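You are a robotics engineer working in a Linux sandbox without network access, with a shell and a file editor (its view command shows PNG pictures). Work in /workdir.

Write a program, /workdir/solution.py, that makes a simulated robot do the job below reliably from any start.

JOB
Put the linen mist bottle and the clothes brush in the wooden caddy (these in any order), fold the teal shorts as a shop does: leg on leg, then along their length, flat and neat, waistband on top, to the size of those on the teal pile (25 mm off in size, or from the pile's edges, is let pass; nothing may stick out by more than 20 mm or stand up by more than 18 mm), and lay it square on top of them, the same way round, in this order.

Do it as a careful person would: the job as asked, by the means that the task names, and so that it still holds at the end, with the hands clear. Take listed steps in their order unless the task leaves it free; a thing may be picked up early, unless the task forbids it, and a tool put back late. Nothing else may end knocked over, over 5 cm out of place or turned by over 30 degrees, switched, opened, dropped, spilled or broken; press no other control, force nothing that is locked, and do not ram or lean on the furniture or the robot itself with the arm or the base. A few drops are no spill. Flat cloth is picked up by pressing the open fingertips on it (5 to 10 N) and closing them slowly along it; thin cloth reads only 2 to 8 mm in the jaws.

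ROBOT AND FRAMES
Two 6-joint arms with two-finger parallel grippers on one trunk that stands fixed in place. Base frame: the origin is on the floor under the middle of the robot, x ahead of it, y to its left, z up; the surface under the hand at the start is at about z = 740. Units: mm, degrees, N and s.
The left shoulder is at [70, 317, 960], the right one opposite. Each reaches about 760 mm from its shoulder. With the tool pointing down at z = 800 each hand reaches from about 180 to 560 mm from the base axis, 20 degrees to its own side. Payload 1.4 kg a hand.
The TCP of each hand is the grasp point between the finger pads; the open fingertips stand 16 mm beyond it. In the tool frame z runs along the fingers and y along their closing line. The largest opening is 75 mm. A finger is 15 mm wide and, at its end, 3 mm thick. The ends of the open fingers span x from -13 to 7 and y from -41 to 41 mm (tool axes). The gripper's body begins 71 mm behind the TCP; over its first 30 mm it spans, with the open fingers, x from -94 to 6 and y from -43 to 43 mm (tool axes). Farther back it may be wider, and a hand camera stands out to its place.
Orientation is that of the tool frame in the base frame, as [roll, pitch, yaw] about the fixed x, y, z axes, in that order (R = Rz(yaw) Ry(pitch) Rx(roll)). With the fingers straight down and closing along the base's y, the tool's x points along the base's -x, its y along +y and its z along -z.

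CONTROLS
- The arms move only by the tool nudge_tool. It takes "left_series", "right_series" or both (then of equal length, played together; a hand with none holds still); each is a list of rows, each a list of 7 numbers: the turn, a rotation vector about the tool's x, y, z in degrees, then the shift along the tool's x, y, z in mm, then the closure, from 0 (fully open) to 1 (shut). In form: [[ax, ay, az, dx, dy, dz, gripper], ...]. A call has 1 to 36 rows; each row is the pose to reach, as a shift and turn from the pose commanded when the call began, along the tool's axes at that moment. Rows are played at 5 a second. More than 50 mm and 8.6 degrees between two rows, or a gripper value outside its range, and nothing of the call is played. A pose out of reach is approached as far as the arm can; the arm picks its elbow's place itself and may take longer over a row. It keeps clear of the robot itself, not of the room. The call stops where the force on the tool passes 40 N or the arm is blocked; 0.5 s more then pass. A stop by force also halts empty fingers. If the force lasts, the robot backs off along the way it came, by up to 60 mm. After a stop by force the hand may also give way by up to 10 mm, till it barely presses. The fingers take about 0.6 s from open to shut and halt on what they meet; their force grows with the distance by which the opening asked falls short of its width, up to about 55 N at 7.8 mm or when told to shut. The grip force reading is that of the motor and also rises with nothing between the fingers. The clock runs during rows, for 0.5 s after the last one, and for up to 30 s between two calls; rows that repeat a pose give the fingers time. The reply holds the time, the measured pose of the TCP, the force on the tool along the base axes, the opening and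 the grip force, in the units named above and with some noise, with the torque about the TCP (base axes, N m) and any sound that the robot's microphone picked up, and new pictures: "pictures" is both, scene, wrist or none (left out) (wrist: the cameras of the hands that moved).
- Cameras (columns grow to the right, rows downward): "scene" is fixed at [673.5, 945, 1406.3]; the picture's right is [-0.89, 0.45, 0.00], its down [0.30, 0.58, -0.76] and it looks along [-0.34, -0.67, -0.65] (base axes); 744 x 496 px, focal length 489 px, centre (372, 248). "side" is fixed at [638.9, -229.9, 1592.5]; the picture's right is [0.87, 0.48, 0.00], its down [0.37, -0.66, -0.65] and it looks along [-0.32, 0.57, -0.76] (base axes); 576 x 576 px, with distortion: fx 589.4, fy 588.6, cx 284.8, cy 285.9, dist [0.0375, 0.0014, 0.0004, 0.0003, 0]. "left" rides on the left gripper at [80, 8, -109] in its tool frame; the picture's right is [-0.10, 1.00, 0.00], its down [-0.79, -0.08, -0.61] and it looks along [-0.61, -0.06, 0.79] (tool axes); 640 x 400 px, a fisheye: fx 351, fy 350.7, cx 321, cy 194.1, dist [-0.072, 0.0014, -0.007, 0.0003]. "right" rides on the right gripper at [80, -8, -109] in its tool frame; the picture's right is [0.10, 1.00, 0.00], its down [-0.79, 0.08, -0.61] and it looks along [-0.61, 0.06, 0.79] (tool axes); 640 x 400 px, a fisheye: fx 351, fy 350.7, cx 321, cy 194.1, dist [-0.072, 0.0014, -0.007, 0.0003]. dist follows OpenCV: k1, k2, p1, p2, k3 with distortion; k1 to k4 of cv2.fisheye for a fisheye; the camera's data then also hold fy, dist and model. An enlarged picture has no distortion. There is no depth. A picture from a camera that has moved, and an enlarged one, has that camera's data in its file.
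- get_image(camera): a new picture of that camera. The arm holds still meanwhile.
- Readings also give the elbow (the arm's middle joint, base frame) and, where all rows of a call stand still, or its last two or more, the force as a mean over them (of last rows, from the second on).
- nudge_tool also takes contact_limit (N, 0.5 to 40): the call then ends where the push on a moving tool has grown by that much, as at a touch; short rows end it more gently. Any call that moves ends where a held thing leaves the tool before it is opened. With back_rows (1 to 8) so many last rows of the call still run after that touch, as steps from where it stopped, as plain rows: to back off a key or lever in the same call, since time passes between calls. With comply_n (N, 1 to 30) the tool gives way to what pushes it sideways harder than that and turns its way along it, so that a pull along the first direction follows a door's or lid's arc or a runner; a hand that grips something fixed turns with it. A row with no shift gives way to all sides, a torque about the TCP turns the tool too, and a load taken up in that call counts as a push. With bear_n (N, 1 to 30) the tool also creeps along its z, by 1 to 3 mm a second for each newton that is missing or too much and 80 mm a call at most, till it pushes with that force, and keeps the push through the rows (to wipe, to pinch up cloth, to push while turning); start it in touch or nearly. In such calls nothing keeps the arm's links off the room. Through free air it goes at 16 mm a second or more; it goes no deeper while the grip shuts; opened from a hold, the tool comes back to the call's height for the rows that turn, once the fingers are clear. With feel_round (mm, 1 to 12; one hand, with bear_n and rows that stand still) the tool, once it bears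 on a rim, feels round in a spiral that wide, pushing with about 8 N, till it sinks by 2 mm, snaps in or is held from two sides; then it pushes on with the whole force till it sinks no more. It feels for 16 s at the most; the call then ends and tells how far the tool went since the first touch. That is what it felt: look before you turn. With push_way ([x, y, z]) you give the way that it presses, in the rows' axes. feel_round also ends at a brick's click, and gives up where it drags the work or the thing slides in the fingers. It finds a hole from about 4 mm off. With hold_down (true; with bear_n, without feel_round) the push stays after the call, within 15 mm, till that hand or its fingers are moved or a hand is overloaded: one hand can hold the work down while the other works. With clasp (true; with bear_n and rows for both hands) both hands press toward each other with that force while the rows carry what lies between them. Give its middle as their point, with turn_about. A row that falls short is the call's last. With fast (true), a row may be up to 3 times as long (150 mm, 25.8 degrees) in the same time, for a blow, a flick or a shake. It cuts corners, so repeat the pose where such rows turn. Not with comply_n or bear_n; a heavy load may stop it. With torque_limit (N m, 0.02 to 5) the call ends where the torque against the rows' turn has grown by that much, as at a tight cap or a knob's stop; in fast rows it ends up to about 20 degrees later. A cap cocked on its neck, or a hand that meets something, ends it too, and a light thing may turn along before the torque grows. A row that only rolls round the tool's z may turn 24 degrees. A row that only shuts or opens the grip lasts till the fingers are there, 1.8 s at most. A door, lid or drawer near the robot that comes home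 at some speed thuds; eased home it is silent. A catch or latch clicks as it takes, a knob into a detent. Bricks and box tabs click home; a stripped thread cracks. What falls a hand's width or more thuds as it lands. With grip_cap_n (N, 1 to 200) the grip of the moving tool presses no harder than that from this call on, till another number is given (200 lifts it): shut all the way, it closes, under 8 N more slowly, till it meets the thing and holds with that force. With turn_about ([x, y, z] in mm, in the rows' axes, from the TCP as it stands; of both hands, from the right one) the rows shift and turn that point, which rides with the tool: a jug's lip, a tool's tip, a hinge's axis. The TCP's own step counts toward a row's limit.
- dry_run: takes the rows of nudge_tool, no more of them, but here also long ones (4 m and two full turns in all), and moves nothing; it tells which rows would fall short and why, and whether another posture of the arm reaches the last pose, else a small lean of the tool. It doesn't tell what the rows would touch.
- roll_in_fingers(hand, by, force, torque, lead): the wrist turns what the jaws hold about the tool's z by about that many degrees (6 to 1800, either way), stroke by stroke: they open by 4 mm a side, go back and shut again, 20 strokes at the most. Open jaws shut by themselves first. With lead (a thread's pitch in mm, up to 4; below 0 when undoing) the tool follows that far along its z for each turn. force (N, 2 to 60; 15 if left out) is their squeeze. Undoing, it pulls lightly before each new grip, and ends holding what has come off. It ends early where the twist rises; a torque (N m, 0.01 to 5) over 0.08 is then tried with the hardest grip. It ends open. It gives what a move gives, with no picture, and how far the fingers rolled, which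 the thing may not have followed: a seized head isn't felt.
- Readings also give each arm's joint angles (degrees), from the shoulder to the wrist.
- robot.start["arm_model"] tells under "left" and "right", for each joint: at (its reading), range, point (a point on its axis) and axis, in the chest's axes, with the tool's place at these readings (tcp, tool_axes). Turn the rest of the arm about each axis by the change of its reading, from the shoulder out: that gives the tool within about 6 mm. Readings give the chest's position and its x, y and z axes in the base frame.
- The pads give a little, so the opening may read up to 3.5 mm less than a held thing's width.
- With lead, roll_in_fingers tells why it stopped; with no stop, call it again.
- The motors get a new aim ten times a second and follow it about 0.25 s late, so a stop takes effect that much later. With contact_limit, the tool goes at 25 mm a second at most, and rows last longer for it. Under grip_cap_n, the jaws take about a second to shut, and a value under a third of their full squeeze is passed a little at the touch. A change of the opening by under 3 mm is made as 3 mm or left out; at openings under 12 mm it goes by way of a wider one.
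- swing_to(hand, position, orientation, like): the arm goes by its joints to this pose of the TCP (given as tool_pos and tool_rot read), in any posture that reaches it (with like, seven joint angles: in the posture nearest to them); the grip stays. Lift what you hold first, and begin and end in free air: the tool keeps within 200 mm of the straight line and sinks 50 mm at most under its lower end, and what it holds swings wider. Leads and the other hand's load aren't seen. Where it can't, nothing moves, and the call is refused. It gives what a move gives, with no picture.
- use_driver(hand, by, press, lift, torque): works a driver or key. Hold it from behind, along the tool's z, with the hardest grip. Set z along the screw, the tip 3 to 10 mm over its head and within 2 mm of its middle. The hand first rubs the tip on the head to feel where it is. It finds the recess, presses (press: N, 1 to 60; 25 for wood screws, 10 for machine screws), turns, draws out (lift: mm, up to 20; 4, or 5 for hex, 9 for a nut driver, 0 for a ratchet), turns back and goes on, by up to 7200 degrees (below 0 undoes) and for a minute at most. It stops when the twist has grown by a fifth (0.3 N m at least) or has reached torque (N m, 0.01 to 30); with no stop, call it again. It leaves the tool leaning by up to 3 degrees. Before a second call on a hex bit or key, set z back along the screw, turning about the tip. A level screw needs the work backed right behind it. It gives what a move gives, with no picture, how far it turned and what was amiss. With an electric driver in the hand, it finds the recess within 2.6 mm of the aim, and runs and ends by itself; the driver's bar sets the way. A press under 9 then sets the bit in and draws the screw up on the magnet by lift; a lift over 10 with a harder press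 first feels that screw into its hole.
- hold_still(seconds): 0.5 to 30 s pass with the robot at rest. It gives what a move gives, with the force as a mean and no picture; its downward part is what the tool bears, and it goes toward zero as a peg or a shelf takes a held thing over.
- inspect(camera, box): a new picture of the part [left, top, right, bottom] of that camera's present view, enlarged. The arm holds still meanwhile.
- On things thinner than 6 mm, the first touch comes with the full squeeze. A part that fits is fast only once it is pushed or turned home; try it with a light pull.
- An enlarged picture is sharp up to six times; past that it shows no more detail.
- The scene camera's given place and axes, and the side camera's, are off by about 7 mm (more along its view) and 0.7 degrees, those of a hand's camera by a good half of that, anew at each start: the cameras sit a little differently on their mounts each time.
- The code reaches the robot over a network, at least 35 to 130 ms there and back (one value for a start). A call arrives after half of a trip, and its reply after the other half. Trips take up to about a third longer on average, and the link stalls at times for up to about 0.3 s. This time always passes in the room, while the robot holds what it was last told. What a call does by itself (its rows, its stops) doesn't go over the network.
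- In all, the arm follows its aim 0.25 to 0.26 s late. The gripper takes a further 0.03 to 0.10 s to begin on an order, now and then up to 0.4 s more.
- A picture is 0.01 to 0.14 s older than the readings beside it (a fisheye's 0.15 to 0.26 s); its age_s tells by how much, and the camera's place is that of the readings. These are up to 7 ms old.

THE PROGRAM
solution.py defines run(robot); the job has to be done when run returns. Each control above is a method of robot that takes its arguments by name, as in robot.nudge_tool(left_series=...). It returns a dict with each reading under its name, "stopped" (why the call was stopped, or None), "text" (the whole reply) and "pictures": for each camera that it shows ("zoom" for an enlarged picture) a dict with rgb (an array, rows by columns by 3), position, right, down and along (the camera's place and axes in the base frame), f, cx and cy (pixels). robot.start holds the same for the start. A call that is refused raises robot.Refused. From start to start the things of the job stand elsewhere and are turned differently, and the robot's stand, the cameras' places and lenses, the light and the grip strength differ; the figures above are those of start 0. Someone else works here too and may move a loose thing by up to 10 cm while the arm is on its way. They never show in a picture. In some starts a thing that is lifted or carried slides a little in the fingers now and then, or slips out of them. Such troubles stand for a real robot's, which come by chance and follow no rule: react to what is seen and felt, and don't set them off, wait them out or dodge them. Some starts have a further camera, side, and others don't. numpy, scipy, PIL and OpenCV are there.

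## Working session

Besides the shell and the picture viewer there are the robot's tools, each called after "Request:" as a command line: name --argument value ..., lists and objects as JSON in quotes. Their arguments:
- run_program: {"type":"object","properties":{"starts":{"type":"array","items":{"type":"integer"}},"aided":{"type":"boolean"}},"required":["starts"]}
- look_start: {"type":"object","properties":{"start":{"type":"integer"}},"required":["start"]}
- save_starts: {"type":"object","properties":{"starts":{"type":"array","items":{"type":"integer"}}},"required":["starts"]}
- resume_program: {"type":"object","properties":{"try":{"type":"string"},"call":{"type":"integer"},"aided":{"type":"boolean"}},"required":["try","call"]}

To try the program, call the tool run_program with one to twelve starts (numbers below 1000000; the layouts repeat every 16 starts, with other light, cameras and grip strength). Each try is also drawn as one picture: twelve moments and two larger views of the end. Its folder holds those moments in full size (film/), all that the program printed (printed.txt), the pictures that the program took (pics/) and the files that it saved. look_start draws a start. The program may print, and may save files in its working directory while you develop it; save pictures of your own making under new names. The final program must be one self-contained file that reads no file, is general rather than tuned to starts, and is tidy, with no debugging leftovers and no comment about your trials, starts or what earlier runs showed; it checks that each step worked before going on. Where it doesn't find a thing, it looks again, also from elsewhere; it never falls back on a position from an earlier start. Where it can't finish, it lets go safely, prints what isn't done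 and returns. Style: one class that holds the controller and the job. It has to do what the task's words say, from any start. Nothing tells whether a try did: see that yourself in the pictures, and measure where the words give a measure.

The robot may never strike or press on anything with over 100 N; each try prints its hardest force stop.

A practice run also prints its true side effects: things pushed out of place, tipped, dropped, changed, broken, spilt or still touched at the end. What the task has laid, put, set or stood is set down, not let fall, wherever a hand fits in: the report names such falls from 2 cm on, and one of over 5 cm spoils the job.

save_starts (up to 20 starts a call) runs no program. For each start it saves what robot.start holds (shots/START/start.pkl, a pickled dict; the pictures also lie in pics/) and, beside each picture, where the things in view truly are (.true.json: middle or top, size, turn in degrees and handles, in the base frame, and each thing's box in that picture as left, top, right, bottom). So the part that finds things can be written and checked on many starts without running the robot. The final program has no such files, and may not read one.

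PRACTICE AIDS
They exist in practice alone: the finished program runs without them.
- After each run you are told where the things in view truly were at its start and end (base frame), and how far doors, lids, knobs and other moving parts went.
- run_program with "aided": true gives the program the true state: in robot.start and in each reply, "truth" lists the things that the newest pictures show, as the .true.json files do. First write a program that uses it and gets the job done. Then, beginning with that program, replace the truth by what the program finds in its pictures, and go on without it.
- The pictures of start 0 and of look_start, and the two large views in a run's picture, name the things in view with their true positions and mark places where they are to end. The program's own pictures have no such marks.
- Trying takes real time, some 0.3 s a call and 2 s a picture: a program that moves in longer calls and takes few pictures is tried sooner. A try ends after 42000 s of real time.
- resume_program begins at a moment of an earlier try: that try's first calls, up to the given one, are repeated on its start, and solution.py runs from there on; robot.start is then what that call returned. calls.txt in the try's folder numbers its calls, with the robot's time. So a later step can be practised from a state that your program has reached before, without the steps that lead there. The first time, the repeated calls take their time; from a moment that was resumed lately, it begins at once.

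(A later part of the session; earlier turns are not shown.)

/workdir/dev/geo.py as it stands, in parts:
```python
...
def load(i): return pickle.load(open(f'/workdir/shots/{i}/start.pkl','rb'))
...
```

```bash
cd /workdir; ls dev runs; cat dev/base.py
```

```text
dev:
base.py
cal_4_scene.npy
cal_4_side.npy
e1.py
e10.py
e2.py
e3.py
e4.py
e5.py
e6.py
e7.py
e8.py
e9.py
fitcam.py
fitcol.py
geo.py
m1.png
m2.png
mk.sh
montage.py
outline.npy
view.py

runs:
002_start2
003_start4
004_start4
005_start4
006_start4
007_start4
008_start4
009_start4
010_start4
011_start4
012_start4
013_start2
013_start4
013_start9
import time, pickle
import numpy as np, cv2
from scipy.spatial.transform import Rotation as Rot, Slerp

DOWN = np.diag([-1.0, 1.0, -1.0])
def rotm(axis, deg):
    a = np.asarray(axis, float); return Rot.from_rotvec(a/np.linalg.norm(a)*np.radians(deg)).as_matrix()
def rpy(a): return Rot.from_euler('xyz', a, degrees=True).as_matrix()
def torpy(R): return Rot.from_matrix(R).as_euler('xyz', degrees=True)
def rvec(R): return Rot.from_matrix(R).as_rotvec(degrees=True)
def orient(yaw=0.0, lean=0.0, toward=None):
    """fingers down, turned by yaw, leaning so that the fingers point toward azimuth `toward`"""
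    toward = yaw if toward is None else toward
    t = np.radians(toward)
    return rotm([np.sin(t), -np.cos(t), 0], lean) @ rotm([0, 0, 1], yaw) @ DOWN

class Arm:
    def __init__(self, model, chest=(0, 0, 960.0)):
        k = [0, 1, 3, 4, 5, 6]
        self.at = np.array(model['at'])[k]; self.rng = np.array(model['range'])[k]
        self.pt = np.array(model['point'])[k] + chest
        ax = np.array(model['axis'])[k]; self.ax = ax/np.linalg.norm(ax, axis=1, keepdims=True)
        self.tcp = np.array(model['tcp']) + chest
        u, _, vt = np.linalg.svd(np.array(model['tool_axes']).T); self.R = u@vt
    def fk(self, q, jac=False):
        R = np.eye(3); t = np.zeros(3); A = []; P = []
        for a, p, d in zip(self.ax, self.pt, np.radians(q-self.at)):
            A.append(R@a); P.append(R@p+t)
            r = cv2.Rodrigues(a*d)[0]; t = R@(p-r@p)+t; R = R@r
        pos = R@self.tcp+t
        if not jac: return pos, R@self.R
        A = np.array(A); P = np.array(P)
        return pos, R@self.R, np.vstack([np.cross(A, pos-P).T, A.T]), P
    def ik(self, pos, R, q0=None, margin=2.0):
        if q0 is None:
            az = np.degrees(np.arctan2(*(pos-self.pt[0])[1::-1]))
            q0 = np.array([az*self.ax[0, 2], 50, 70, 50, 90, 0.0])
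        q = np.array(q0, float)
        for _ in range(60):
            p, r, J, _ = self.fk(q, True)
            e = np.r_[pos-p, 200*cv2.Rodrigues(R@r.T)[0].ravel()]; J[3:] *= 200
            if np.linalg.norm(e) < 0.2: break
            dq = np.degrees(np.linalg.solve(J.T@J+100*np.eye(6), J.T@e))
            dq *= min(1, 20/np.abs(dq).max())
            q = np.clip(q+dq, self.rng[:, 0]+margin, self.rng[:, 1]-margin)
        return q, np.linalg.norm(e)

class Base:
    def __init__(self, robot):
        self.robot = robot; self.r = robot.start; self.log = []
        self.cmd = {h: self.pose(h) for h in ('left', 'right')}
        self.grip = {h: (0.0 if self.r[h+'_finger_gap'] > 70 else 1.0) for h in self.cmd}
        self.w0 = time.time()
        am = robot.start.get('arm_model') or ARM
        self.arm = {h: Arm(am[h]) for h in self.cmd}
    def reach(self, h, pos, R):
        arm = self.arm[h]; pos = np.array(pos, float); d = pos-arm.pt[0]
        for extra in range(0, 80, 2):
            Q = rotm([d[1], -d[0], 0], extra)@R
            q, e = arm.ik(pos, Q, margin=4)
            if e < 1 and q[2] > 18: return Q
        print('UNREACHABLE', h, pos); return R
    def goal(self, h, pos, R, *g): return (np.array(pos, float), self.reach(h, pos, R), *g)
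    def pose(self, h): return np.array(self.r[h+'_tool_pos'], float), rpy(self.r[h+'_tool_rot'])
    def take(self, r, tag=''):
        if 't' in r: self.r = r
        for k in r:
            if 'out of reach' in k: print('SHORT', k[:5], r[k])
        self.log.append((tag, {k: v for k, v in r.items() if k != 'pictures'}, {h: (c[0].copy(), c[1].copy()) for h, c in self.cmd.items()}))
        return r
    def show(self, tag, hands=('left', 'right')):
        for h in hands:
            p, R = self.pose(h); c, C = self.cmd[h]
            print(f"{tag} {self.r['t']:.1f} {h[0]} {p.round().astype(int)} e{(p-c).round().astype(int)} Fz {self.r[h+'_contact_force'][2]} gap {self.r[h+'_finger_gap']} gf {self.r[h+'_gripper_force']}")
    def play(self, paths, **kw):
        """paths: hand -> list of (pos, R, grip), one per row"""
        n = max(len(p) for p in paths.values())
        paths = {h: p+[p[-1]]*(n-len(p)) for h, p in paths.items()}
        pics = kw.pop('pictures', None)
        for i in range(0, n, 36):
            args = dict(kw)
            if pics and i+36 >= n: args['pictures'] = pics
            for h, path in paths.items():
                c, C = self.cmd[h]
                args[h+'_series'] = [[*map(float, rvec(C.T@R)), *map(float, C.T@(p-c)), float(g)] for p, R, g in path[i:i+36]]
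            r = self.robot.nudge_tool(**args)
            for h, path in paths.items():
                p, R, g = path[i:i+36][-1]; self.cmd[h] = (np.array(p, float), R); self.grip[h] = g
            self.take(r, 'play')
            for h in paths:
                if r['stopped'] and 'measured one' in r['stopped']: self.cmd[h] = self.pose(h)
                elif r['stopped'] or any('out of reach' in k for k in r): self.cmd[h] = (self.pose(h)[0], self.cmd[h][1])
                elif 'bear_n' in kw:
                    w = self.cmd[h][1]@np.array(kw.get('push_way', [0, 0, 1.0]))
                    self.cmd[h] = (self.cmd[h][0]+w*(w@(self.pose(h)[0]-self.cmd[h][0])+3), self.cmd[h][1])
            if r['stopped']: print('STOP', r['stopped'][:70]); break
        return r
    def line(self, h, pos=None, R=None, grip=None, speed=150, start=None, n=None):
        c, C, g = start or (*self.cmd[h], self.grip[h])
        pos = c if pos is None else np.array(pos, float); R = C if R is None else R; grip = g if grip is None else grip
        v = rvec(C.T@R)
        n = n or int(max(1, np.ceil(np.linalg.norm(pos-c)/(speed/5)), np.ceil(np.linalg.norm(v)/7)))
        return [(c+(pos-c)*k/n, C@Rot.from_rotvec(v*k/n, degrees=True).as_matrix(), g+(grip-g)*k/n) for k in range(1, n+1)]
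    def go(self, h, pos=None, R=None, grip=None, speed=150, n=None, **kw):
        return self.play({h: self.line(h, pos, R, grip, speed, n=n)}, **kw)
    def both(self, goals, speed=150, n=None, **kw):
        n = n or max(len(self.line(h, *g, speed=speed)) for h, g in goals.items())
        return self.play({h: self.line(h, *g, n=n) for h, g in goals.items()}, **kw)
    def sync(self):
        for h in self.cmd:
            if np.linalg.norm(self.pose(h)[0]-self.cmd[h][0]) > 3.5: self.cmd[h] = (self.pose(h)[0], self.cmd[h][1])
    def press(self, h, force=8):
        way = list(map(float, self.cmd[h][1].T@[0, 0, -1.0]))
        self.go(h, n=9, bear_n=force, push_way=way); self.show('bear', [h])
    def close(self, h, to=0.84, sweep=0.0, rate=6.0, pics=None):
        """sweep: +1 keeps the finger on the tool's +y side still, -1 the other"""
        c, C = self.cmd[h]; g0 = self.grip[h]; y = C[:, 1]*[1, 1, 0]; x = np.cross(y, [0, 0, 1.0])
        for _ in range(3):
            g1 = 1-self.r[h+'_finger_gap']/75
            n = int(np.ceil((to-g1)*75/rate))
            if to-g1 < 0.05: break
            path = [(c+x*(k % 2)*(not sweep)+sweep*y*37.5*(g-g0), C, g) for k, g in enumerate(np.linspace(g1, to, n+1)[1:])]
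            if not self.play({h: path}, pictures=pics)['stopped']: break
        self.show('close', [h])
    def shut(self, h):
        self.go(h, grip=1, n=1); self.show('shut', [h])
    def pinch(self, h, force=8, **kw): self.press(h, force); self.close(h, **kw); self.shut(h)
    def zoom(self, cam, P, half=60):
        p = self.robot.start['pictures'].get(cam) or self.fixed[cam]
        d = np.array(P)-p['position']; u = p['cx']+p['f']*(d@p['right'])/(d@p['along']); v = p['cy']+p['f']*(d@p['down'])/(d@p['along'])
        return self.robot.inspect(camera=cam, box=[int(u-1.5*half), int(v-half), int(u+1.5*half), int(v+half)])
    def wall(self): print('wall', round(time.time()-self.w0), 't', self.r['t'])
    def shorts(self):
        for t in self.log[-1][1].get('truth', []):
            if t['name'] == 'teal shorts': print({k: t[k] for k in ('own_corners', 'neck', 'top_z', 'lies_open') if k in t})
    def swing(self, h, pos, R):
        r = self.robot.swing_to(hand=h, position=list(map(float, pos)), orientation=list(map(float, torpy(R))))
        self.cmd[h] = (np.array(pos, float), R); return self.take(r, 'swing')
    def pic(self, cam): return self.take(self.robot.get_image(camera=cam), 'pic '+cam)['pictures'][cam]
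    def save(self): pickle.dump(self.log, open('log.pkl', 'wb'))

L, R_ = 'left', 'right'
def u2(a): return np.array([np.cos(np.radians(a)), np.sin(np.radians(a)), 0])
np.set_printoptions(suppress=True)
ARM = {'left': {'at': [-28.71, 15.17, 0.0, 93.46, 71.12, 90.34, -28.4], 'range': [[-148.0, 173.0], [-88.0, 118.0], [0.0, 0.0], [2.0, 175.0], [-88.0, 88.0], [2.0, 178.0], [-118.0, 118.0]], 'point': [[60.0, 300.0, -40.9], [77.6, 309.6, 0.0], [77.6, 309.6, 0.0], [138.1, 342.8, 254.8], [358.6, 463.5, 233.4], [393.5, 482.7, 159.6], [358.9, 463.9, 124.1]], 'axis': [[0.0, 0.0, -1.0], [-0.4804, 0.8771, 0.0], [0.0, 0.0, 0.0], [-0.4804, 0.8771, 0.0], [-0.4804, 0.8771, 0.0], [0.877, 0.4804, 0.0043], [-0.0009, -0.0073, 1.0]], 'slides': [False, False, False, False, False, False, False], 'tcp': [315.0, 464.7, -6.9], 'tool_axes': [[-1.0, -0.0054, -0.001], [-0.0054, 1.0, 0.0073], [0.0009, 0.0073, -1.0]]}, 'right': {'at': [53.35, 35.54, 0.0, 63.94, 80.24, 89.63, 53.11], 'range': [[-148.0, 173.0], [-88.0, 118.0], [0.0, 0.0], [2.0, 175.0], [-88.0, 88.0], [2.0, 178.0], [-118.0, 118.0]], 'point': [[60.0, -300.0, -40.9], [71.9, -283.9, 0.0], [71.9, -283.9, 0.0], [163.5, -160.8, 214.8], [313.7, 41.0, 233.7], [337.5, 72.9, 159.9], [313.8, 41.5, 124.4]], 'axis': [[0.0, 0.0, 1.0], [-0.8023, 0.597, 0.0], [0.0, 0.0, 0.0], [-0.8023, 0.597, 0.0], [-0.8023, 0.597, 0.0], [-0.597, -0.8022, -0.005], [-0.0022, 0.0079, -1.0]], 'slides': [False, False, False, False, False, False, False], 'tcp': [269.6, 42.4, -6.5], 'tool_axes': [[-1.0, -0.0041, 0.0021], [-0.0041, 1.0, 0.0079], [-0.0022, 0.0079, -1.0]]}}
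```

```bash
cd /workdir/dev; cat geo.py fitcam.py view.py; cat e8.py e9.py e10.py
```

```text
import numpy as np, cv2, pickle, json
def project(p, P):
    P=np.asarray(P,float); d=P-np.asarray(p['position'])
    x=d@np.asarray(p['right']); y=d@np.asarray(p['down']); z=d@np.asarray(p['along'])
    f=p['f']; fy=p.get('fy',f)
    if p.get('model')=='fisheye':
        r=np.hypot(x,y); th=np.arctan2(r,z); k=p['dist']
        td=th*(1+k[0]*th**2+k[1]*th**4+k[2]*th**6+k[3]*th**8)
        s=td/np.maximum(r,1e-9); u=x*s; v=y*s; ok=th<1.25
    else:
        ok=z>1; z=np.maximum(z,1); u=x/z; v=y/z
        if 'dist' in p:
            k1,k2,p1,p2,k3=p['dist']; r2=u*u+v*v; g=1+k1*r2+k2*r2**2+k3*r2**3
            ok=ok&(r2<2)
            u,v=u*g+2*p1*u*v+p2*(r2+2*u*u), v*g+p1*(r2+2*v*v)+2*p2*u*v
    return np.stack([np.where(ok,u*f+p['cx'],-1e4), np.where(ok,v*fy+p['cy'],-1e4)],-1)
def top(p, z=740, xr=(150,800), yr=(-650,700), s=1.0):
    # picture: up = +x, left = +y
    xs=np.arange(xr[1],xr[0],-s); ys=np.arange(yr[1],yr[0],-s)
    X,Y=np.meshgrid(xs,ys,indexing='ij')
    uv=project(p,np.stack([X,Y,np.full_like(X,z,dtype=float)],-1)).astype(np.float32)
    return cv2.remap(np.ascontiguousarray(p['rgb']),uv[...,0]-0.5,uv[...,1]-0.5,cv2.INTER_CUBIC)
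def grid(im,xr,yr,s,step=100):
    im=im.copy()
    for x in range(int(np.ceil(xr[0]/step))*step,int(xr[1]),step):
        r=int((xr[1]-x)/s); im[r,::4]=(255,0,0); cv2.putText(im,str(x),(2,r-2),0,0.4,(255,255,0),1)
    for y in range(int(np.ceil(yr[0]/step))*step,int(yr[1]),step):
        c=min(int((yr[1]-y)/s),im.shape[1]-1); im[::4,c]=(255,0,0); cv2.putText(im,str(y),(c+2,im.shape[0]-4),0,0.4,(255,255,0),1)
    return im
def load(i): return pickle.load(open(f'/workdir/shots/{i}/start.pkl','rb'))
def loadpic(f):
    from PIL import Image
    p=json.load(open(f.replace('.png','.json'))); p['rgb']=np.array(Image.open(f).convert('RGB')); return p
from geo import *; from base import *
from scipy.optimize import least_squares
from scipy import ndimage as ndi
from scipy.spatial import cKDTree
def teal(rgb):
    f=cv2.GaussianBlur(rgb.astype(np.float32),(0,0),0.8)
    return ((f[...,1]+f[...,2])/2-f[...,0])/(f.sum(-1)/3+10)
def rays(p,uv):
    uv=np.asarray(uv,float); a=(uv[...,0]-p['cx'])/p['f']; b=(uv[...,1]-p['cy'])/p.get('fy',p['f'])
    if p.get('model')=='fisheye':
        td=np.hypot(a,b); th=td.copy(); k=p['dist']
        for _ in range(8): th=td/(1+k[0]*th**2+k[1]*th**4+k[2]*th**6+k[3]*th**8)
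        s=np.sin(th)/np.maximum(td,1e-9); d=np.stack([a*s,b*s,np.cos(th)],-1)
    else:
        if 'dist' in p:
            a0,b0=a,b
            for _ in range(5):
                r2=a*a+b*b; g=1+p['dist'][0]*r2+p['dist'][1]*r2*r2; a=a0/g; b=b0/g
        d=np.stack([a,b,np.ones_like(a)],-1)
    return d@np.array([p['right'],p['down'],p['along']])
def ground(p,uv,z):
    d=rays(p,uv); o=np.array(p['position']); return o+d*((z-o[2])/d[...,2])[...,None]
def moved(p,x,about=None):
    R=Rot.from_rotvec(x[:3],degrees=True).as_matrix(); q=dict(p)
    for k in('right','down','along'): q[k]=R@np.array(p[k])
    o=np.array(p['position']); a=o if about is None else about
    q['position']=a+R@(o-a)+x[3:]; return q
def edge_pts(rgb):
    t=teal(rgb); m=(t>0.25)&(rgb.max(-1)>40)
    m=ndi.binary_opening(m,iterations=1)
    g=rgb.astype(float).mean(-1)
    bright=ndi.binary_dilation((g>110)&(t<0.1),iterations=3)
    # refine by red channel mid level
    r=cv2.GaussianBlur(rgb[...,0].astype(np.float32),(0,0),0.6)
    lo=ndi.minimum_filter(r,7); hi=ndi.maximum_filter(r,7)
    mm=np.where(ndi.binary_dilation(m,iterations=2)&bright,r<(lo+hi)/2,m)
    e=mm&~ndi.binary_erosion(mm)&bright
    e[:3]=e[-3:]=0; e[:,:3]=e[:,-3:]=0
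    v,u=np.nonzero(e); return np.stack([u+.5,v+.5],1)
def model():
    p=load(4)['pictures']['scene']
    P=ground(p,edge_pts(p['rgb']),744)[:,:2]
    P=P[(P[:,0]>190)&(P[:,0]<720)&(P[:,1]<425)&(P[:,1]>-230)&((P[:,1]>-195)|(P[:,0]<450))]
    C=np.array([[699,295],[220,417],[220,-217],[700,-98.]])
    c=np.array([P[np.argmax(P@d)] for d in ([1,.8],[-1,1],[-1,-1],[1,-.8])])
    H=cv2.getPerspectiveTransform(c.astype('f4'),C.astype('f4'))
    return cv2.perspectiveTransform(P[None],H)[0]
def fit(p,M,tcp):
    uv=edge_pts(p['rgb']); T=cKDTree(M)
    P=ground(p,uv,744); k=(T.query(P[:,:2])[0]<35)&(P[:,1]>-225)&((P[:,1]>-195)|(P[:,0]<450)); uv=uv[k]
    # normals
    _,nb=T.query(M,8); D=M[nb]-M[nb].mean(1,keepdims=True); N=np.linalg.svd(D)[2][:,1]
    x=np.zeros(6)
    for sc in (10,5,3,2,1.5,1.5):
        P=ground(moved(p,x,tcp),uv,744)[:,:2]; d,i=T.query(P); 
        f=lambda x: np.r_[((ground(moved(p,x,tcp),uv,744)[:,:2]-M[i])*N[i]).sum(1)*(d<4*sc),x[:3]*.05,x[3:]*.02]
        s=least_squares(f,x,loss='cauchy',f_scale=sc); x=s.x
    return x,np.median(np.abs(s.fun)),len(uv)
if __name__=='__main__':
    import glob,sys
    np.set_printoptions(suppress=True,linewidth=200)
    M=model(); np.save('outline.npy',M)
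    for f in sorted(glob.glob(sys.argv[1]+'/pics/*_left.png')+glob.glob(sys.argv[1]+'/pics/*_right.png')):
        p=loadpic(f); A=np.array([p['right'],p['down'],p['along']]).T
        s=1 if 'left' in f else -1
        Rc=np.array([[-.1*s,1,0],[-.79,-.08*s,-.61],[-.61,-.06*s,.79]]).T
        R=A@np.linalg.inv(Rc); tcp=np.array(p['position'])-R@np.array([80,8*s,-109])
        x,e,n=fit(p,M,tcp); print(f[-13:],'tcp',tcp.round(),'rpy',torpy(R).round(),'rot err',x[:3].round(1),'tcp err',x[3:].round(1),round(e,2),n)
import sys, glob, re
from fitcam import *
from montage import montage
M=np.load('/workdir/dev/outline.npy')
def cal(start,cam):
    import os
    f=f'/workdir/dev/cal_{start}_{cam}.npy'
    if not os.path.exists(f):
        p=load(start)['pictures'][cam]; np.save(f,fit(p,M,np.array([450,100,744.]))[0])
    return np.load(f)
def topview(f,z=748,xr=(170,790),yr=(-620,450),s=1.0):
    start=int(re.search(r'start(\d+)',f).group(1)); cam='scene' if 'scene' in f else 'side'
    p=moved(loadpic(f),cal(start,cam),np.array([450,100,744.]))
    return grid(top(p,z,xr,yr,s),xr,yr,s)
if __name__=='__main__':
    a=sys.argv; z,x0,x1,y0,y1,s=map(float,a[1:7])
    montage([topview(f,z,(x0,x1),(y0,y1),s) for f in a[7:]],min(3,len(a)-7),'/workdir/dev/m1.png',1,[f[-24:] for f in a[7:]])
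def run(robot):
    j = Base(robot)
    fixR = rotm([1,0,0], 1.8)@rotm([0,0,1], 4)
    def at(M, th, z, roll=-35):
        d = 182*u2(th); M = np.r_[M, z]
        return {L: j.goal(L, M+d, rotm(u2(th), roll)@orient(th, 42)), R_: j.goal(R_, M-d, fixR@orient(th, 0))}
    j.both(at([480, 70], 8, 900), pictures='scene'); j.show('lift'); j.sync()
    j.both(at([465, -20], 15, 1040), pictures='both'); j.show('lift'); j.sync()
    j.pic('side'); j.shorts(); j.wall()
    j.both(at([470, 95], 15, 915), pictures='scene'); j.show('lay')
    j.both(at([468, 215], 15, 790), pictures='scene'); j.show('lay')
    j.both(at([466, 240], 15, 772)); j.show('lay')
    g = at([465, 250], 15, 775)
    j.both({h: (*v, 0.5) for h, v in g.items()}, n=3)
    j.both(at([465, 250], 15, 860))
    j.swing(R_, [300, -300, 950], orient(0)); j.swing(L, [250, 450, 950], orient(0))
    j.pic('scene'); j.shorts(); j.pic('side')
    j.save(); j.wall()
def run(robot):
    j = Base(robot); j.fixed = {'scene': j.pic('scene'), 'side': j.pic('side')}
    fixL = rotm([1,0,0], 2.5); fixR = rotm([1,0,0], 1.8)@rotm([0,0,1], 4)
    th = 7; d = u2(th); n = u2(th+90)
    a = np.array([407, 266, 0.])-3*n; b = np.array([442, -17, 0.])-5*n
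    RL = fixL@orient(th, 10, th-90); RR = fixR@orient(th, 10, th+90)
    j.swing(L, a+[0, 0, 830], RL); j.swing(R_, b+[0, 0, 830], RR)
    j.both({L: (a-8*n+[0, 0, 770], RL, 0.33), R_: (b+8*n+[0, 0, 770], RR, 0.33)}, pictures='wrist')
    j.pinch(L, sweep=-1); j.pinch(R_, sweep=1)
    j.pic(L); j.pic(R_); j.wall()
    a = j.cmd[L][0]*[1, 1, 0]; b = j.cmd[R_][0]*[1, 1, 0]
    def at(z, off=0, lean=10, roll=0):
        o = np.array([0, 0, z])+off*d
        return {L: j.goal(L, a+o, rotm(n, -roll)@orient(th, lean, th-90)), R_: j.goal(R_, b+o, fixR@rotm(n, -roll)@orient(th, lean, th+90))}
    j.both(at(830, 0, 25), pictures='both'); j.show('lift'); j.sync()
    j.both(at(1050, 100, 30), pictures='scene'); j.show('lift'); j.sync(); j.pic('side')
    j.both(at(950, 100, 30))
    j.both(at(785, -110, 30, 30), pictures='scene'); j.pic('side')
    j.both(at(775, -130, 30, 30)); j.show('lay')
    j.both({h: (*v, 0.7) for h, v in at(775, -130, 30, 30).items()}, n=2)
    j.both({h: (j.cmd[h][0]+s*50*n+[0, 0, 15],) for h, s in ((L, 1), (R_, -1))})
    j.both({h: (j.cmd[h][0]+[0, 0, 80],) for h in (L, R_)})
    j.swing(R_, [300, -300, 950], orient(0)); j.swing(L, [250, 450, 950], orient(0))
    j.pic('scene'); j.pic('side'); j.shorts(); j.wall()
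def run(robot):
    j = Base(robot); out = []
    def shot(h, p, R):
        j.swing(h, p, j.reach(h, p, R)); q = j.r[h+'_joint angles']; pic = j.pic(h); out.append((h, q, j.pose(h), pic))
    j.swing(R_, [300, -400, 950], orient(0))
    for p, R in [([330, 300, 950], orient(0)), ([420, 200, 900], orient(0)), ([480, 250, 950], orient(-90, 0)), ([450, 100, 950], orient(-60, 10)), ([350, 100, 900], orient(-30, 0)), ([350, 0, 950], orient(-100, 20, -45)), ([400, 300, 900], orient(80, 0)), ([550, 150, 880], orient(0, 25)), ([500, 0, 900], orient(-90, 30, -30)), ([300, 250, 850], orient(-90, 25)), ([450, 350, 1000], orient(-90, 0))]: shot(L, p, R)
    j.swing(L, [250, 500, 950], orient(0))
    for p, R in [([330, -200, 950], orient(0)), ([420, -50, 900], orient(0)), ([480, -200, 950], orient(90, 0)), ([450, 50, 950], orient(60, 10)), ([330, 80, 900], orient(0, 0)), ([330, 80, 900], orient(90, 0)), ([400, -100, 900], orient(-60, 0)), ([550, -50, 880], orient(0, 25)), ([500, 50, 900], orient(90, 30, 30)), ([300, -150, 850], orient(90, 25)), ([400, -250, 1000], orient(90, 0))]: shot(R_, p, R)
    pickle.dump((out, robot.start['arm_model']), open('cal.pkl', 'wb'))
```

View /workdir/start0/pics/000_scene.png

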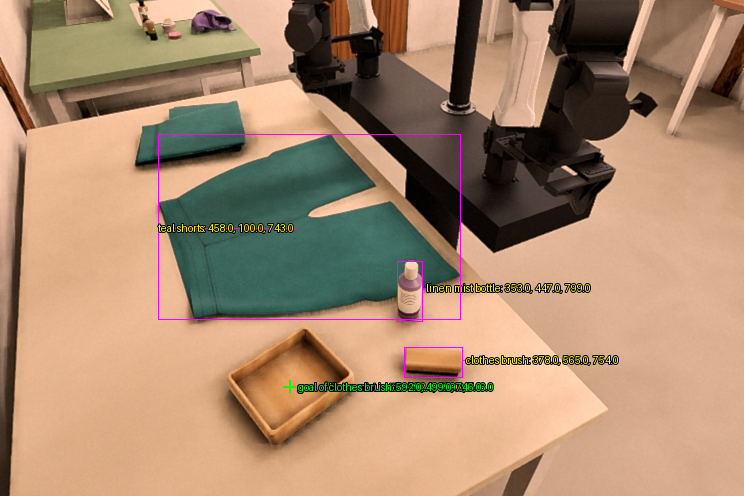

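```bash
cd /workdir; ls runs/011_start4 runs/011_start4/pics runs/013_start4 runs/013_start4/pics; cat dev/montage.py dev/e2.py dev/e7.py; cat start0/pics/000_scene.true.json 2>/dev/null | head -50; cat shots/4/pics/*scene.true.json | python3 -c "import json,sys; [print(t) for t in json.load(sys.stdin)]"
```

```text
runs/011_start4:
calls.txt
film
film.png
log.pkl
pics
printed.txt
solution.py

runs/011_start4/pics:
060_right.json
060_right.png
060_scene.json
060_scene.png
061_scene.json
061_scene.png
062_left.json
062_left.png
062_right.json
062_right.png
062_scene.json
062_scene.png
063_side.json
063_side.png
064_scene.json
064_scene.png
065_scene.json
065_scene.png
072_scene.json
072_scene.png
073_side.json
073_side.png

runs/013_start4:
cal.pkl
calls.txt
film
film.png
pics
printed.txt
solution.py

runs/013_start4/pics:
000_left.json
000_left.png
000_right.json
000_right.png
000_scene.json
000_scene.png
000_side.json
000_side.png
003_left.json
003_left.png
005_left.json
005_left.png
008_left.json
008_left.png
010_left.json
010_left.png
012_left.json
012_left.png
014_left.json
014_left.png
017_left.json
017_left.png
019_left.json
019_left.png
021_left.json
021_left.png
023_left.json
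023_left.png
026_left.json
026_left.png
029_right.json
029_right.png
031_right.json
031_right.png
034_right.json
034_right.png
036_right.json
036_right.png
038_right.json
038_right.png
040_right.json
040_right.png
043_right.json
043_right.png
045_right.json
045_right.png
047_right.json
047_right.png
049_right.json
049_right.png
052_right.json
052_right.png
import sys, numpy as np
from PIL import Image, ImageDraw
def montage(files, cols, out, scale=1.0, labels=None):
    ims=[Image.open(f).convert('RGB') if isinstance(f,str) else Image.fromarray(f) for f in files]
    w=max(i.width for i in ims); h=max(i.height for i in ims)
    w2,h2=int(w*scale),int(h*scale)
    rows=(len(ims)+cols-1)//cols
    M=Image.new('RGB',(w2*cols,h2*rows))
    for k,i in enumerate(ims):
        i=i.resize((int(i.width*scale),int(i.height*scale)),Image.LANCZOS)
        d=ImageDraw.Draw(i); d.text((3,3),labels[k] if labels else (files[k][-34:] if isinstance(files[k],str) else str(k)),fill=(255,255,0))
        M.paste(i,((k%cols)*w2,(k//cols)*h2))
    M.save(out)
if __name__=='__main__':
    montage(sys.argv[4:],int(sys.argv[2]),sys.argv[1],float(sys.argv[3]))
def u2(a): return np.array([np.cos(np.radians(a)), np.sin(np.radians(a)), 0])
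def run(robot):
    np.set_printoptions(suppress=True)
    j = Base(robot); L = 'left'
    T = {t['name']: t for t in robot.start['truth'] if 'centre' in t}
    b = np.array(T['linen mist bottle']['centre']); k = np.array(T['clothes brush']['centre']); ky = T['clothes brush']['yaw']
    c = np.array(T['wooden caddy']['centre']); cy = T['wooden caddy']['yaw']+90
    az = lambda p: np.degrees(np.arctan2(p[1]-300, p[0]-60))
    j.swing('right', [300, -300, 950], orient(0))
    R = orient(az(b), 30)
    j.swing(L, np.r_[b[:2], 930]-60*u2(az(b)), R)
    j.go(L, np.r_[b[:2], 812]-60*R[:, 2], pictures='wrist'); j.show('pre', [L])
    j.go(L, np.r_[b[:2], 812], speed=80)
    j.go(L, grip=1, grip_cap_n=25, pictures='wrist'); j.show('grip', [L])
    j.go(L, np.r_[b[:2], 865], speed=100)
    t = c+38*u2(cy)+29*u2(cy+90)
    j.go(L, np.r_[t[:2], 865], orient(az(t), 30), pictures='wrist'); j.show('over', [L])
    j.go(L, np.r_[t[:2], 830], speed=80)
    j.go(L, np.r_[t[:2], 808], speed=20, contact_limit=5); j.show('down', [L])
    j.cmd[L] = (j.pose(L)[0], j.cmd[L][1])
    j.go(L, grip=0.1, n=3)
    j.go(L, j.cmd[L][0]-90*j.cmd[L][1][:, 2]); j.show('back', [L])
    R = orient(ky, 30)
    j.go(L, np.r_[k[:2], 890]-20*u2(ky), R)
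    j.go(L, np.r_[k[:2], 800]-20*u2(ky), R, pictures='wrist')
    j.go(L, np.r_[k[:2], 761], R, speed=60); j.show('pre', [L])
    j.go(L, grip=1, pictures='wrist'); j.show('grip', [L])
    j.go(L, np.r_[k[:2], 815])
    t = c-14*u2(cy)-24*u2(cy+90)
    j.go(L, np.r_[t[:2], 815]-60*u2(cy), orient(cy, 30))
    j.go(L, np.r_[t[:2], 812], pictures='wrist')
    j.go(L, np.r_[t[:2], 780], speed=60)
    j.go(L, np.r_[t[:2], 758], speed=20, contact_limit=5); j.show('down', [L])
    j.cmd[L] = (j.pose(L)[0], j.cmd[L][1])
    j.go(L, grip=0.38, n=2, pictures='both')
    j.go(L, j.cmd[L][0]-90*j.cmd[L][1][:, 2]); j.show('back', [L])
    j.go(L, [400, 350, 880], orient(0), grip=0, grip_cap_n=200, pictures='wrist')
    print('wall', time.time()-j.w0)
    # cloth
    j.go(L, [460, 365, 770]); j.show('pre', [L])
    j.go(L, n=8, bear_n=7); j.show('bear', [L]); print(j.r['text'][:600])
    j.go(L, grip=1, n=12, bear_n=7, pictures='both'); j.show('pinch', [L]); print('wall', time.time()-j.w0)
    j.cmd[L] = (j.pose(L)[0], j.cmd[L][1])
    j.go(L, [460, 340, 850], pictures='both'); j.show('lift', [L])
    j.go(L, [460, 220, 950], orient(0, 10), pictures='both'); j.show('lift', [L])
    j.go(L, [460, 50, 950], orient(0, 20, -30), pictures='both'); j.show('lift', [L])
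    j.go(L, [460, -90, 860], orient(0, 35, -45), pictures='both'); j.show('lift', [L])
    j.go(L, [460, -165, 780], orient(0, 40, -50), pictures='both'); j.show('lift', [L])
    j.go(L, grip=0, n=4)
    j.go(L, [400, -100, 900], pictures='both'); j.show('lift', [L])
    j.swing(L, [300, 400, 950], orient(0)); j.pic('scene')
    j.save(); print('wall', time.time()-j.w0)
def run(robot):
    j = Base(robot)
    fixR = rotm([1,0,0], 1.8)@rotm([0,0,1], 4)
    j.go(R_, [300, 97, 800], fixR@orient(0))
    for z in (850, 880):
        j.go(L, [662, 100, z]); j.pic(R_); j.show('lift', [L])
    j.go(R_, [310, 97, 764])
    j.go(R_, n=10, bear_n=8); j.show('bear', [R_]); j.pic(R_)
    for g in (0.3, 0.6, 0.85):
        c, C = j.cmd[R_]; g0 = j.grip[R_]
        j.play({R_: [(c+[1.0*(k % 2), 0, 0], C, g0+(g-g0)*k/4) for k in range(1, 5)]}, pictures='wrist'); j.show('close', [R_])
    j.go(R_, grip=1, n=1); j.show('shut', [R_])
    j.go(R_, [310, 97, 800], pictures='both'); j.show('lift', [R_])
    j.wall()
time_s
things
```

```bash
cd /workdir/dev; python3 montage.py m2.png 3 0.75 ../runs/011_start4/pics/061_scene.png ../runs/011_start4/pics/062_scene.png ../runs/011_start4/pics/063_side.png ../runs/011_start4/pics/064_scene.png ../runs/011_start4/pics/072_scene.png ../runs/011_start4/pics/073_side.png; python3 -c "
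import json
d=json.load(open('/workdir/shots/4/pics/000_scene.true.json'))
for t in d['things']: print(t)"
```

```text
{'name': 'linen mist bottle', 'centre': [400.0, 465.0, 799.0], 'size': [40.0, 40.0, 118.0], 'yaw': -82.0, 'tilt': 0, 'foot_top_z': [740.0, 858.0], 'box': [429, 257, 456, 302]}
{'name': 'wooden caddy', 'top': [556.0, 512.0, 746.0], 'size': [114.0, 134.0], 'yaw': -114.0}
{'name': 'clothes brush', 'centre': [377.0, 578.0, 754.0], 'size': [90.0, 36.0, 28.0], 'yaw': 20.0, 'tilt': 0, 'foot_top_z': [740.0, 768.0], 'box': [491, 276, 515, 324]}
{'name': 'teal shorts', 'centre': [458.0, 100.0, 743.0], 'corners': [[699.0, 295.0, 751.0], [220.0, 417.0, 746.0], [220.0, -217.0, 746.0], [700.0, -98.0, 747.0]], 'top_z': 758.0, 'own_corners': [[220.0, 417.0, 746.0], [220.0, -217.0, 746.0], [700.0, -98.0, 747.0], [699.0, 295.0, 751.0]], 'lies_open': 1.0, 'neck': [700.0, 100.0, 742.0], 'box': [92, 125, 446, 405]}
{'name': 'wooden caddy', 'centre': [556.0, 512.0, 757.0], 'size': [130.0, 150.0, 35.0], 'yaw': -114.0, 'tilt': 0, 'foot_top_z': [740.0, 775.0], 'box': [380, 319, 495, 435]}
```

View /workdir/dev/m2.png

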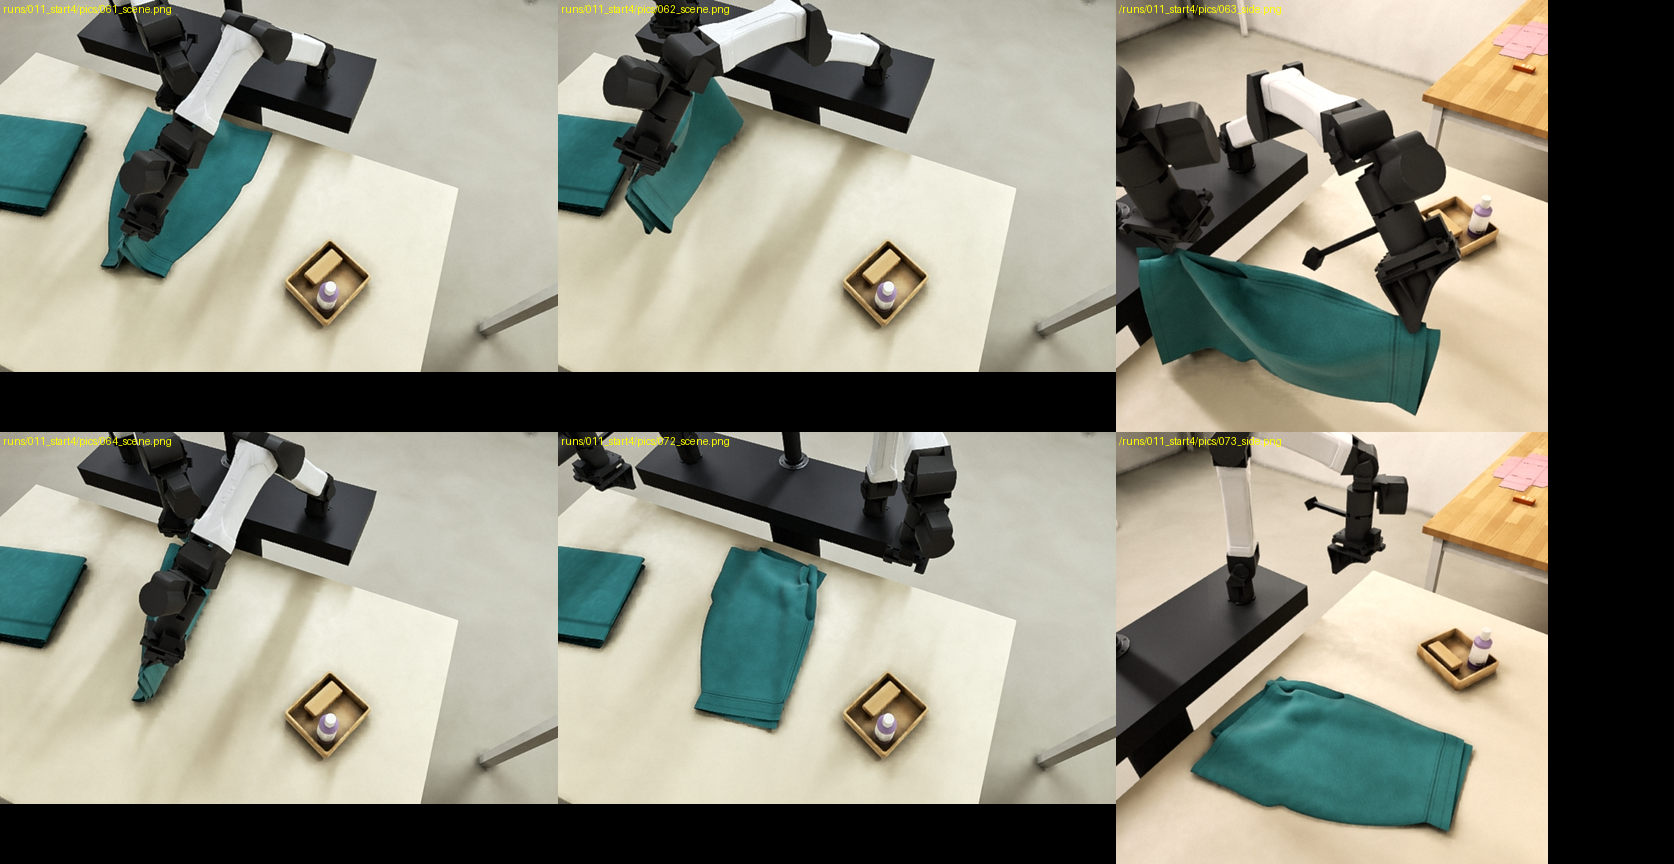

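```bash
cd /workdir; python3 -c "
import json,glob
for i in range(16):
    out=[]
    for f in sorted(glob.glob(f'shots/{i}/pics/*.true.json')):
        for t in json.load(open(f))['things']:
            if 'folded' in t['name'] or 'pile' in t['name']: out.append((f.split('_')[-1][:5],t['name'],t.get('centre') or t.get('top'),t['yaw']))
    print(i,out[:3])
"; cat runs/013_start4/printed.txt | head; ls shots/4/pics
```

```text
0 []
1 []
2 []
3 []
4 []
5 []
6 []
7 []
8 []
9 []
10 []
11 []
12 []
13 []
14 []
15 []
000_left.json
000_left.png
000_left.true.json
000_right.json
000_right.png
000_right.true.json
000_scene.json
000_scene.png
000_scene.true.json
000_side.json
000_side.png
000_side.true.json
```

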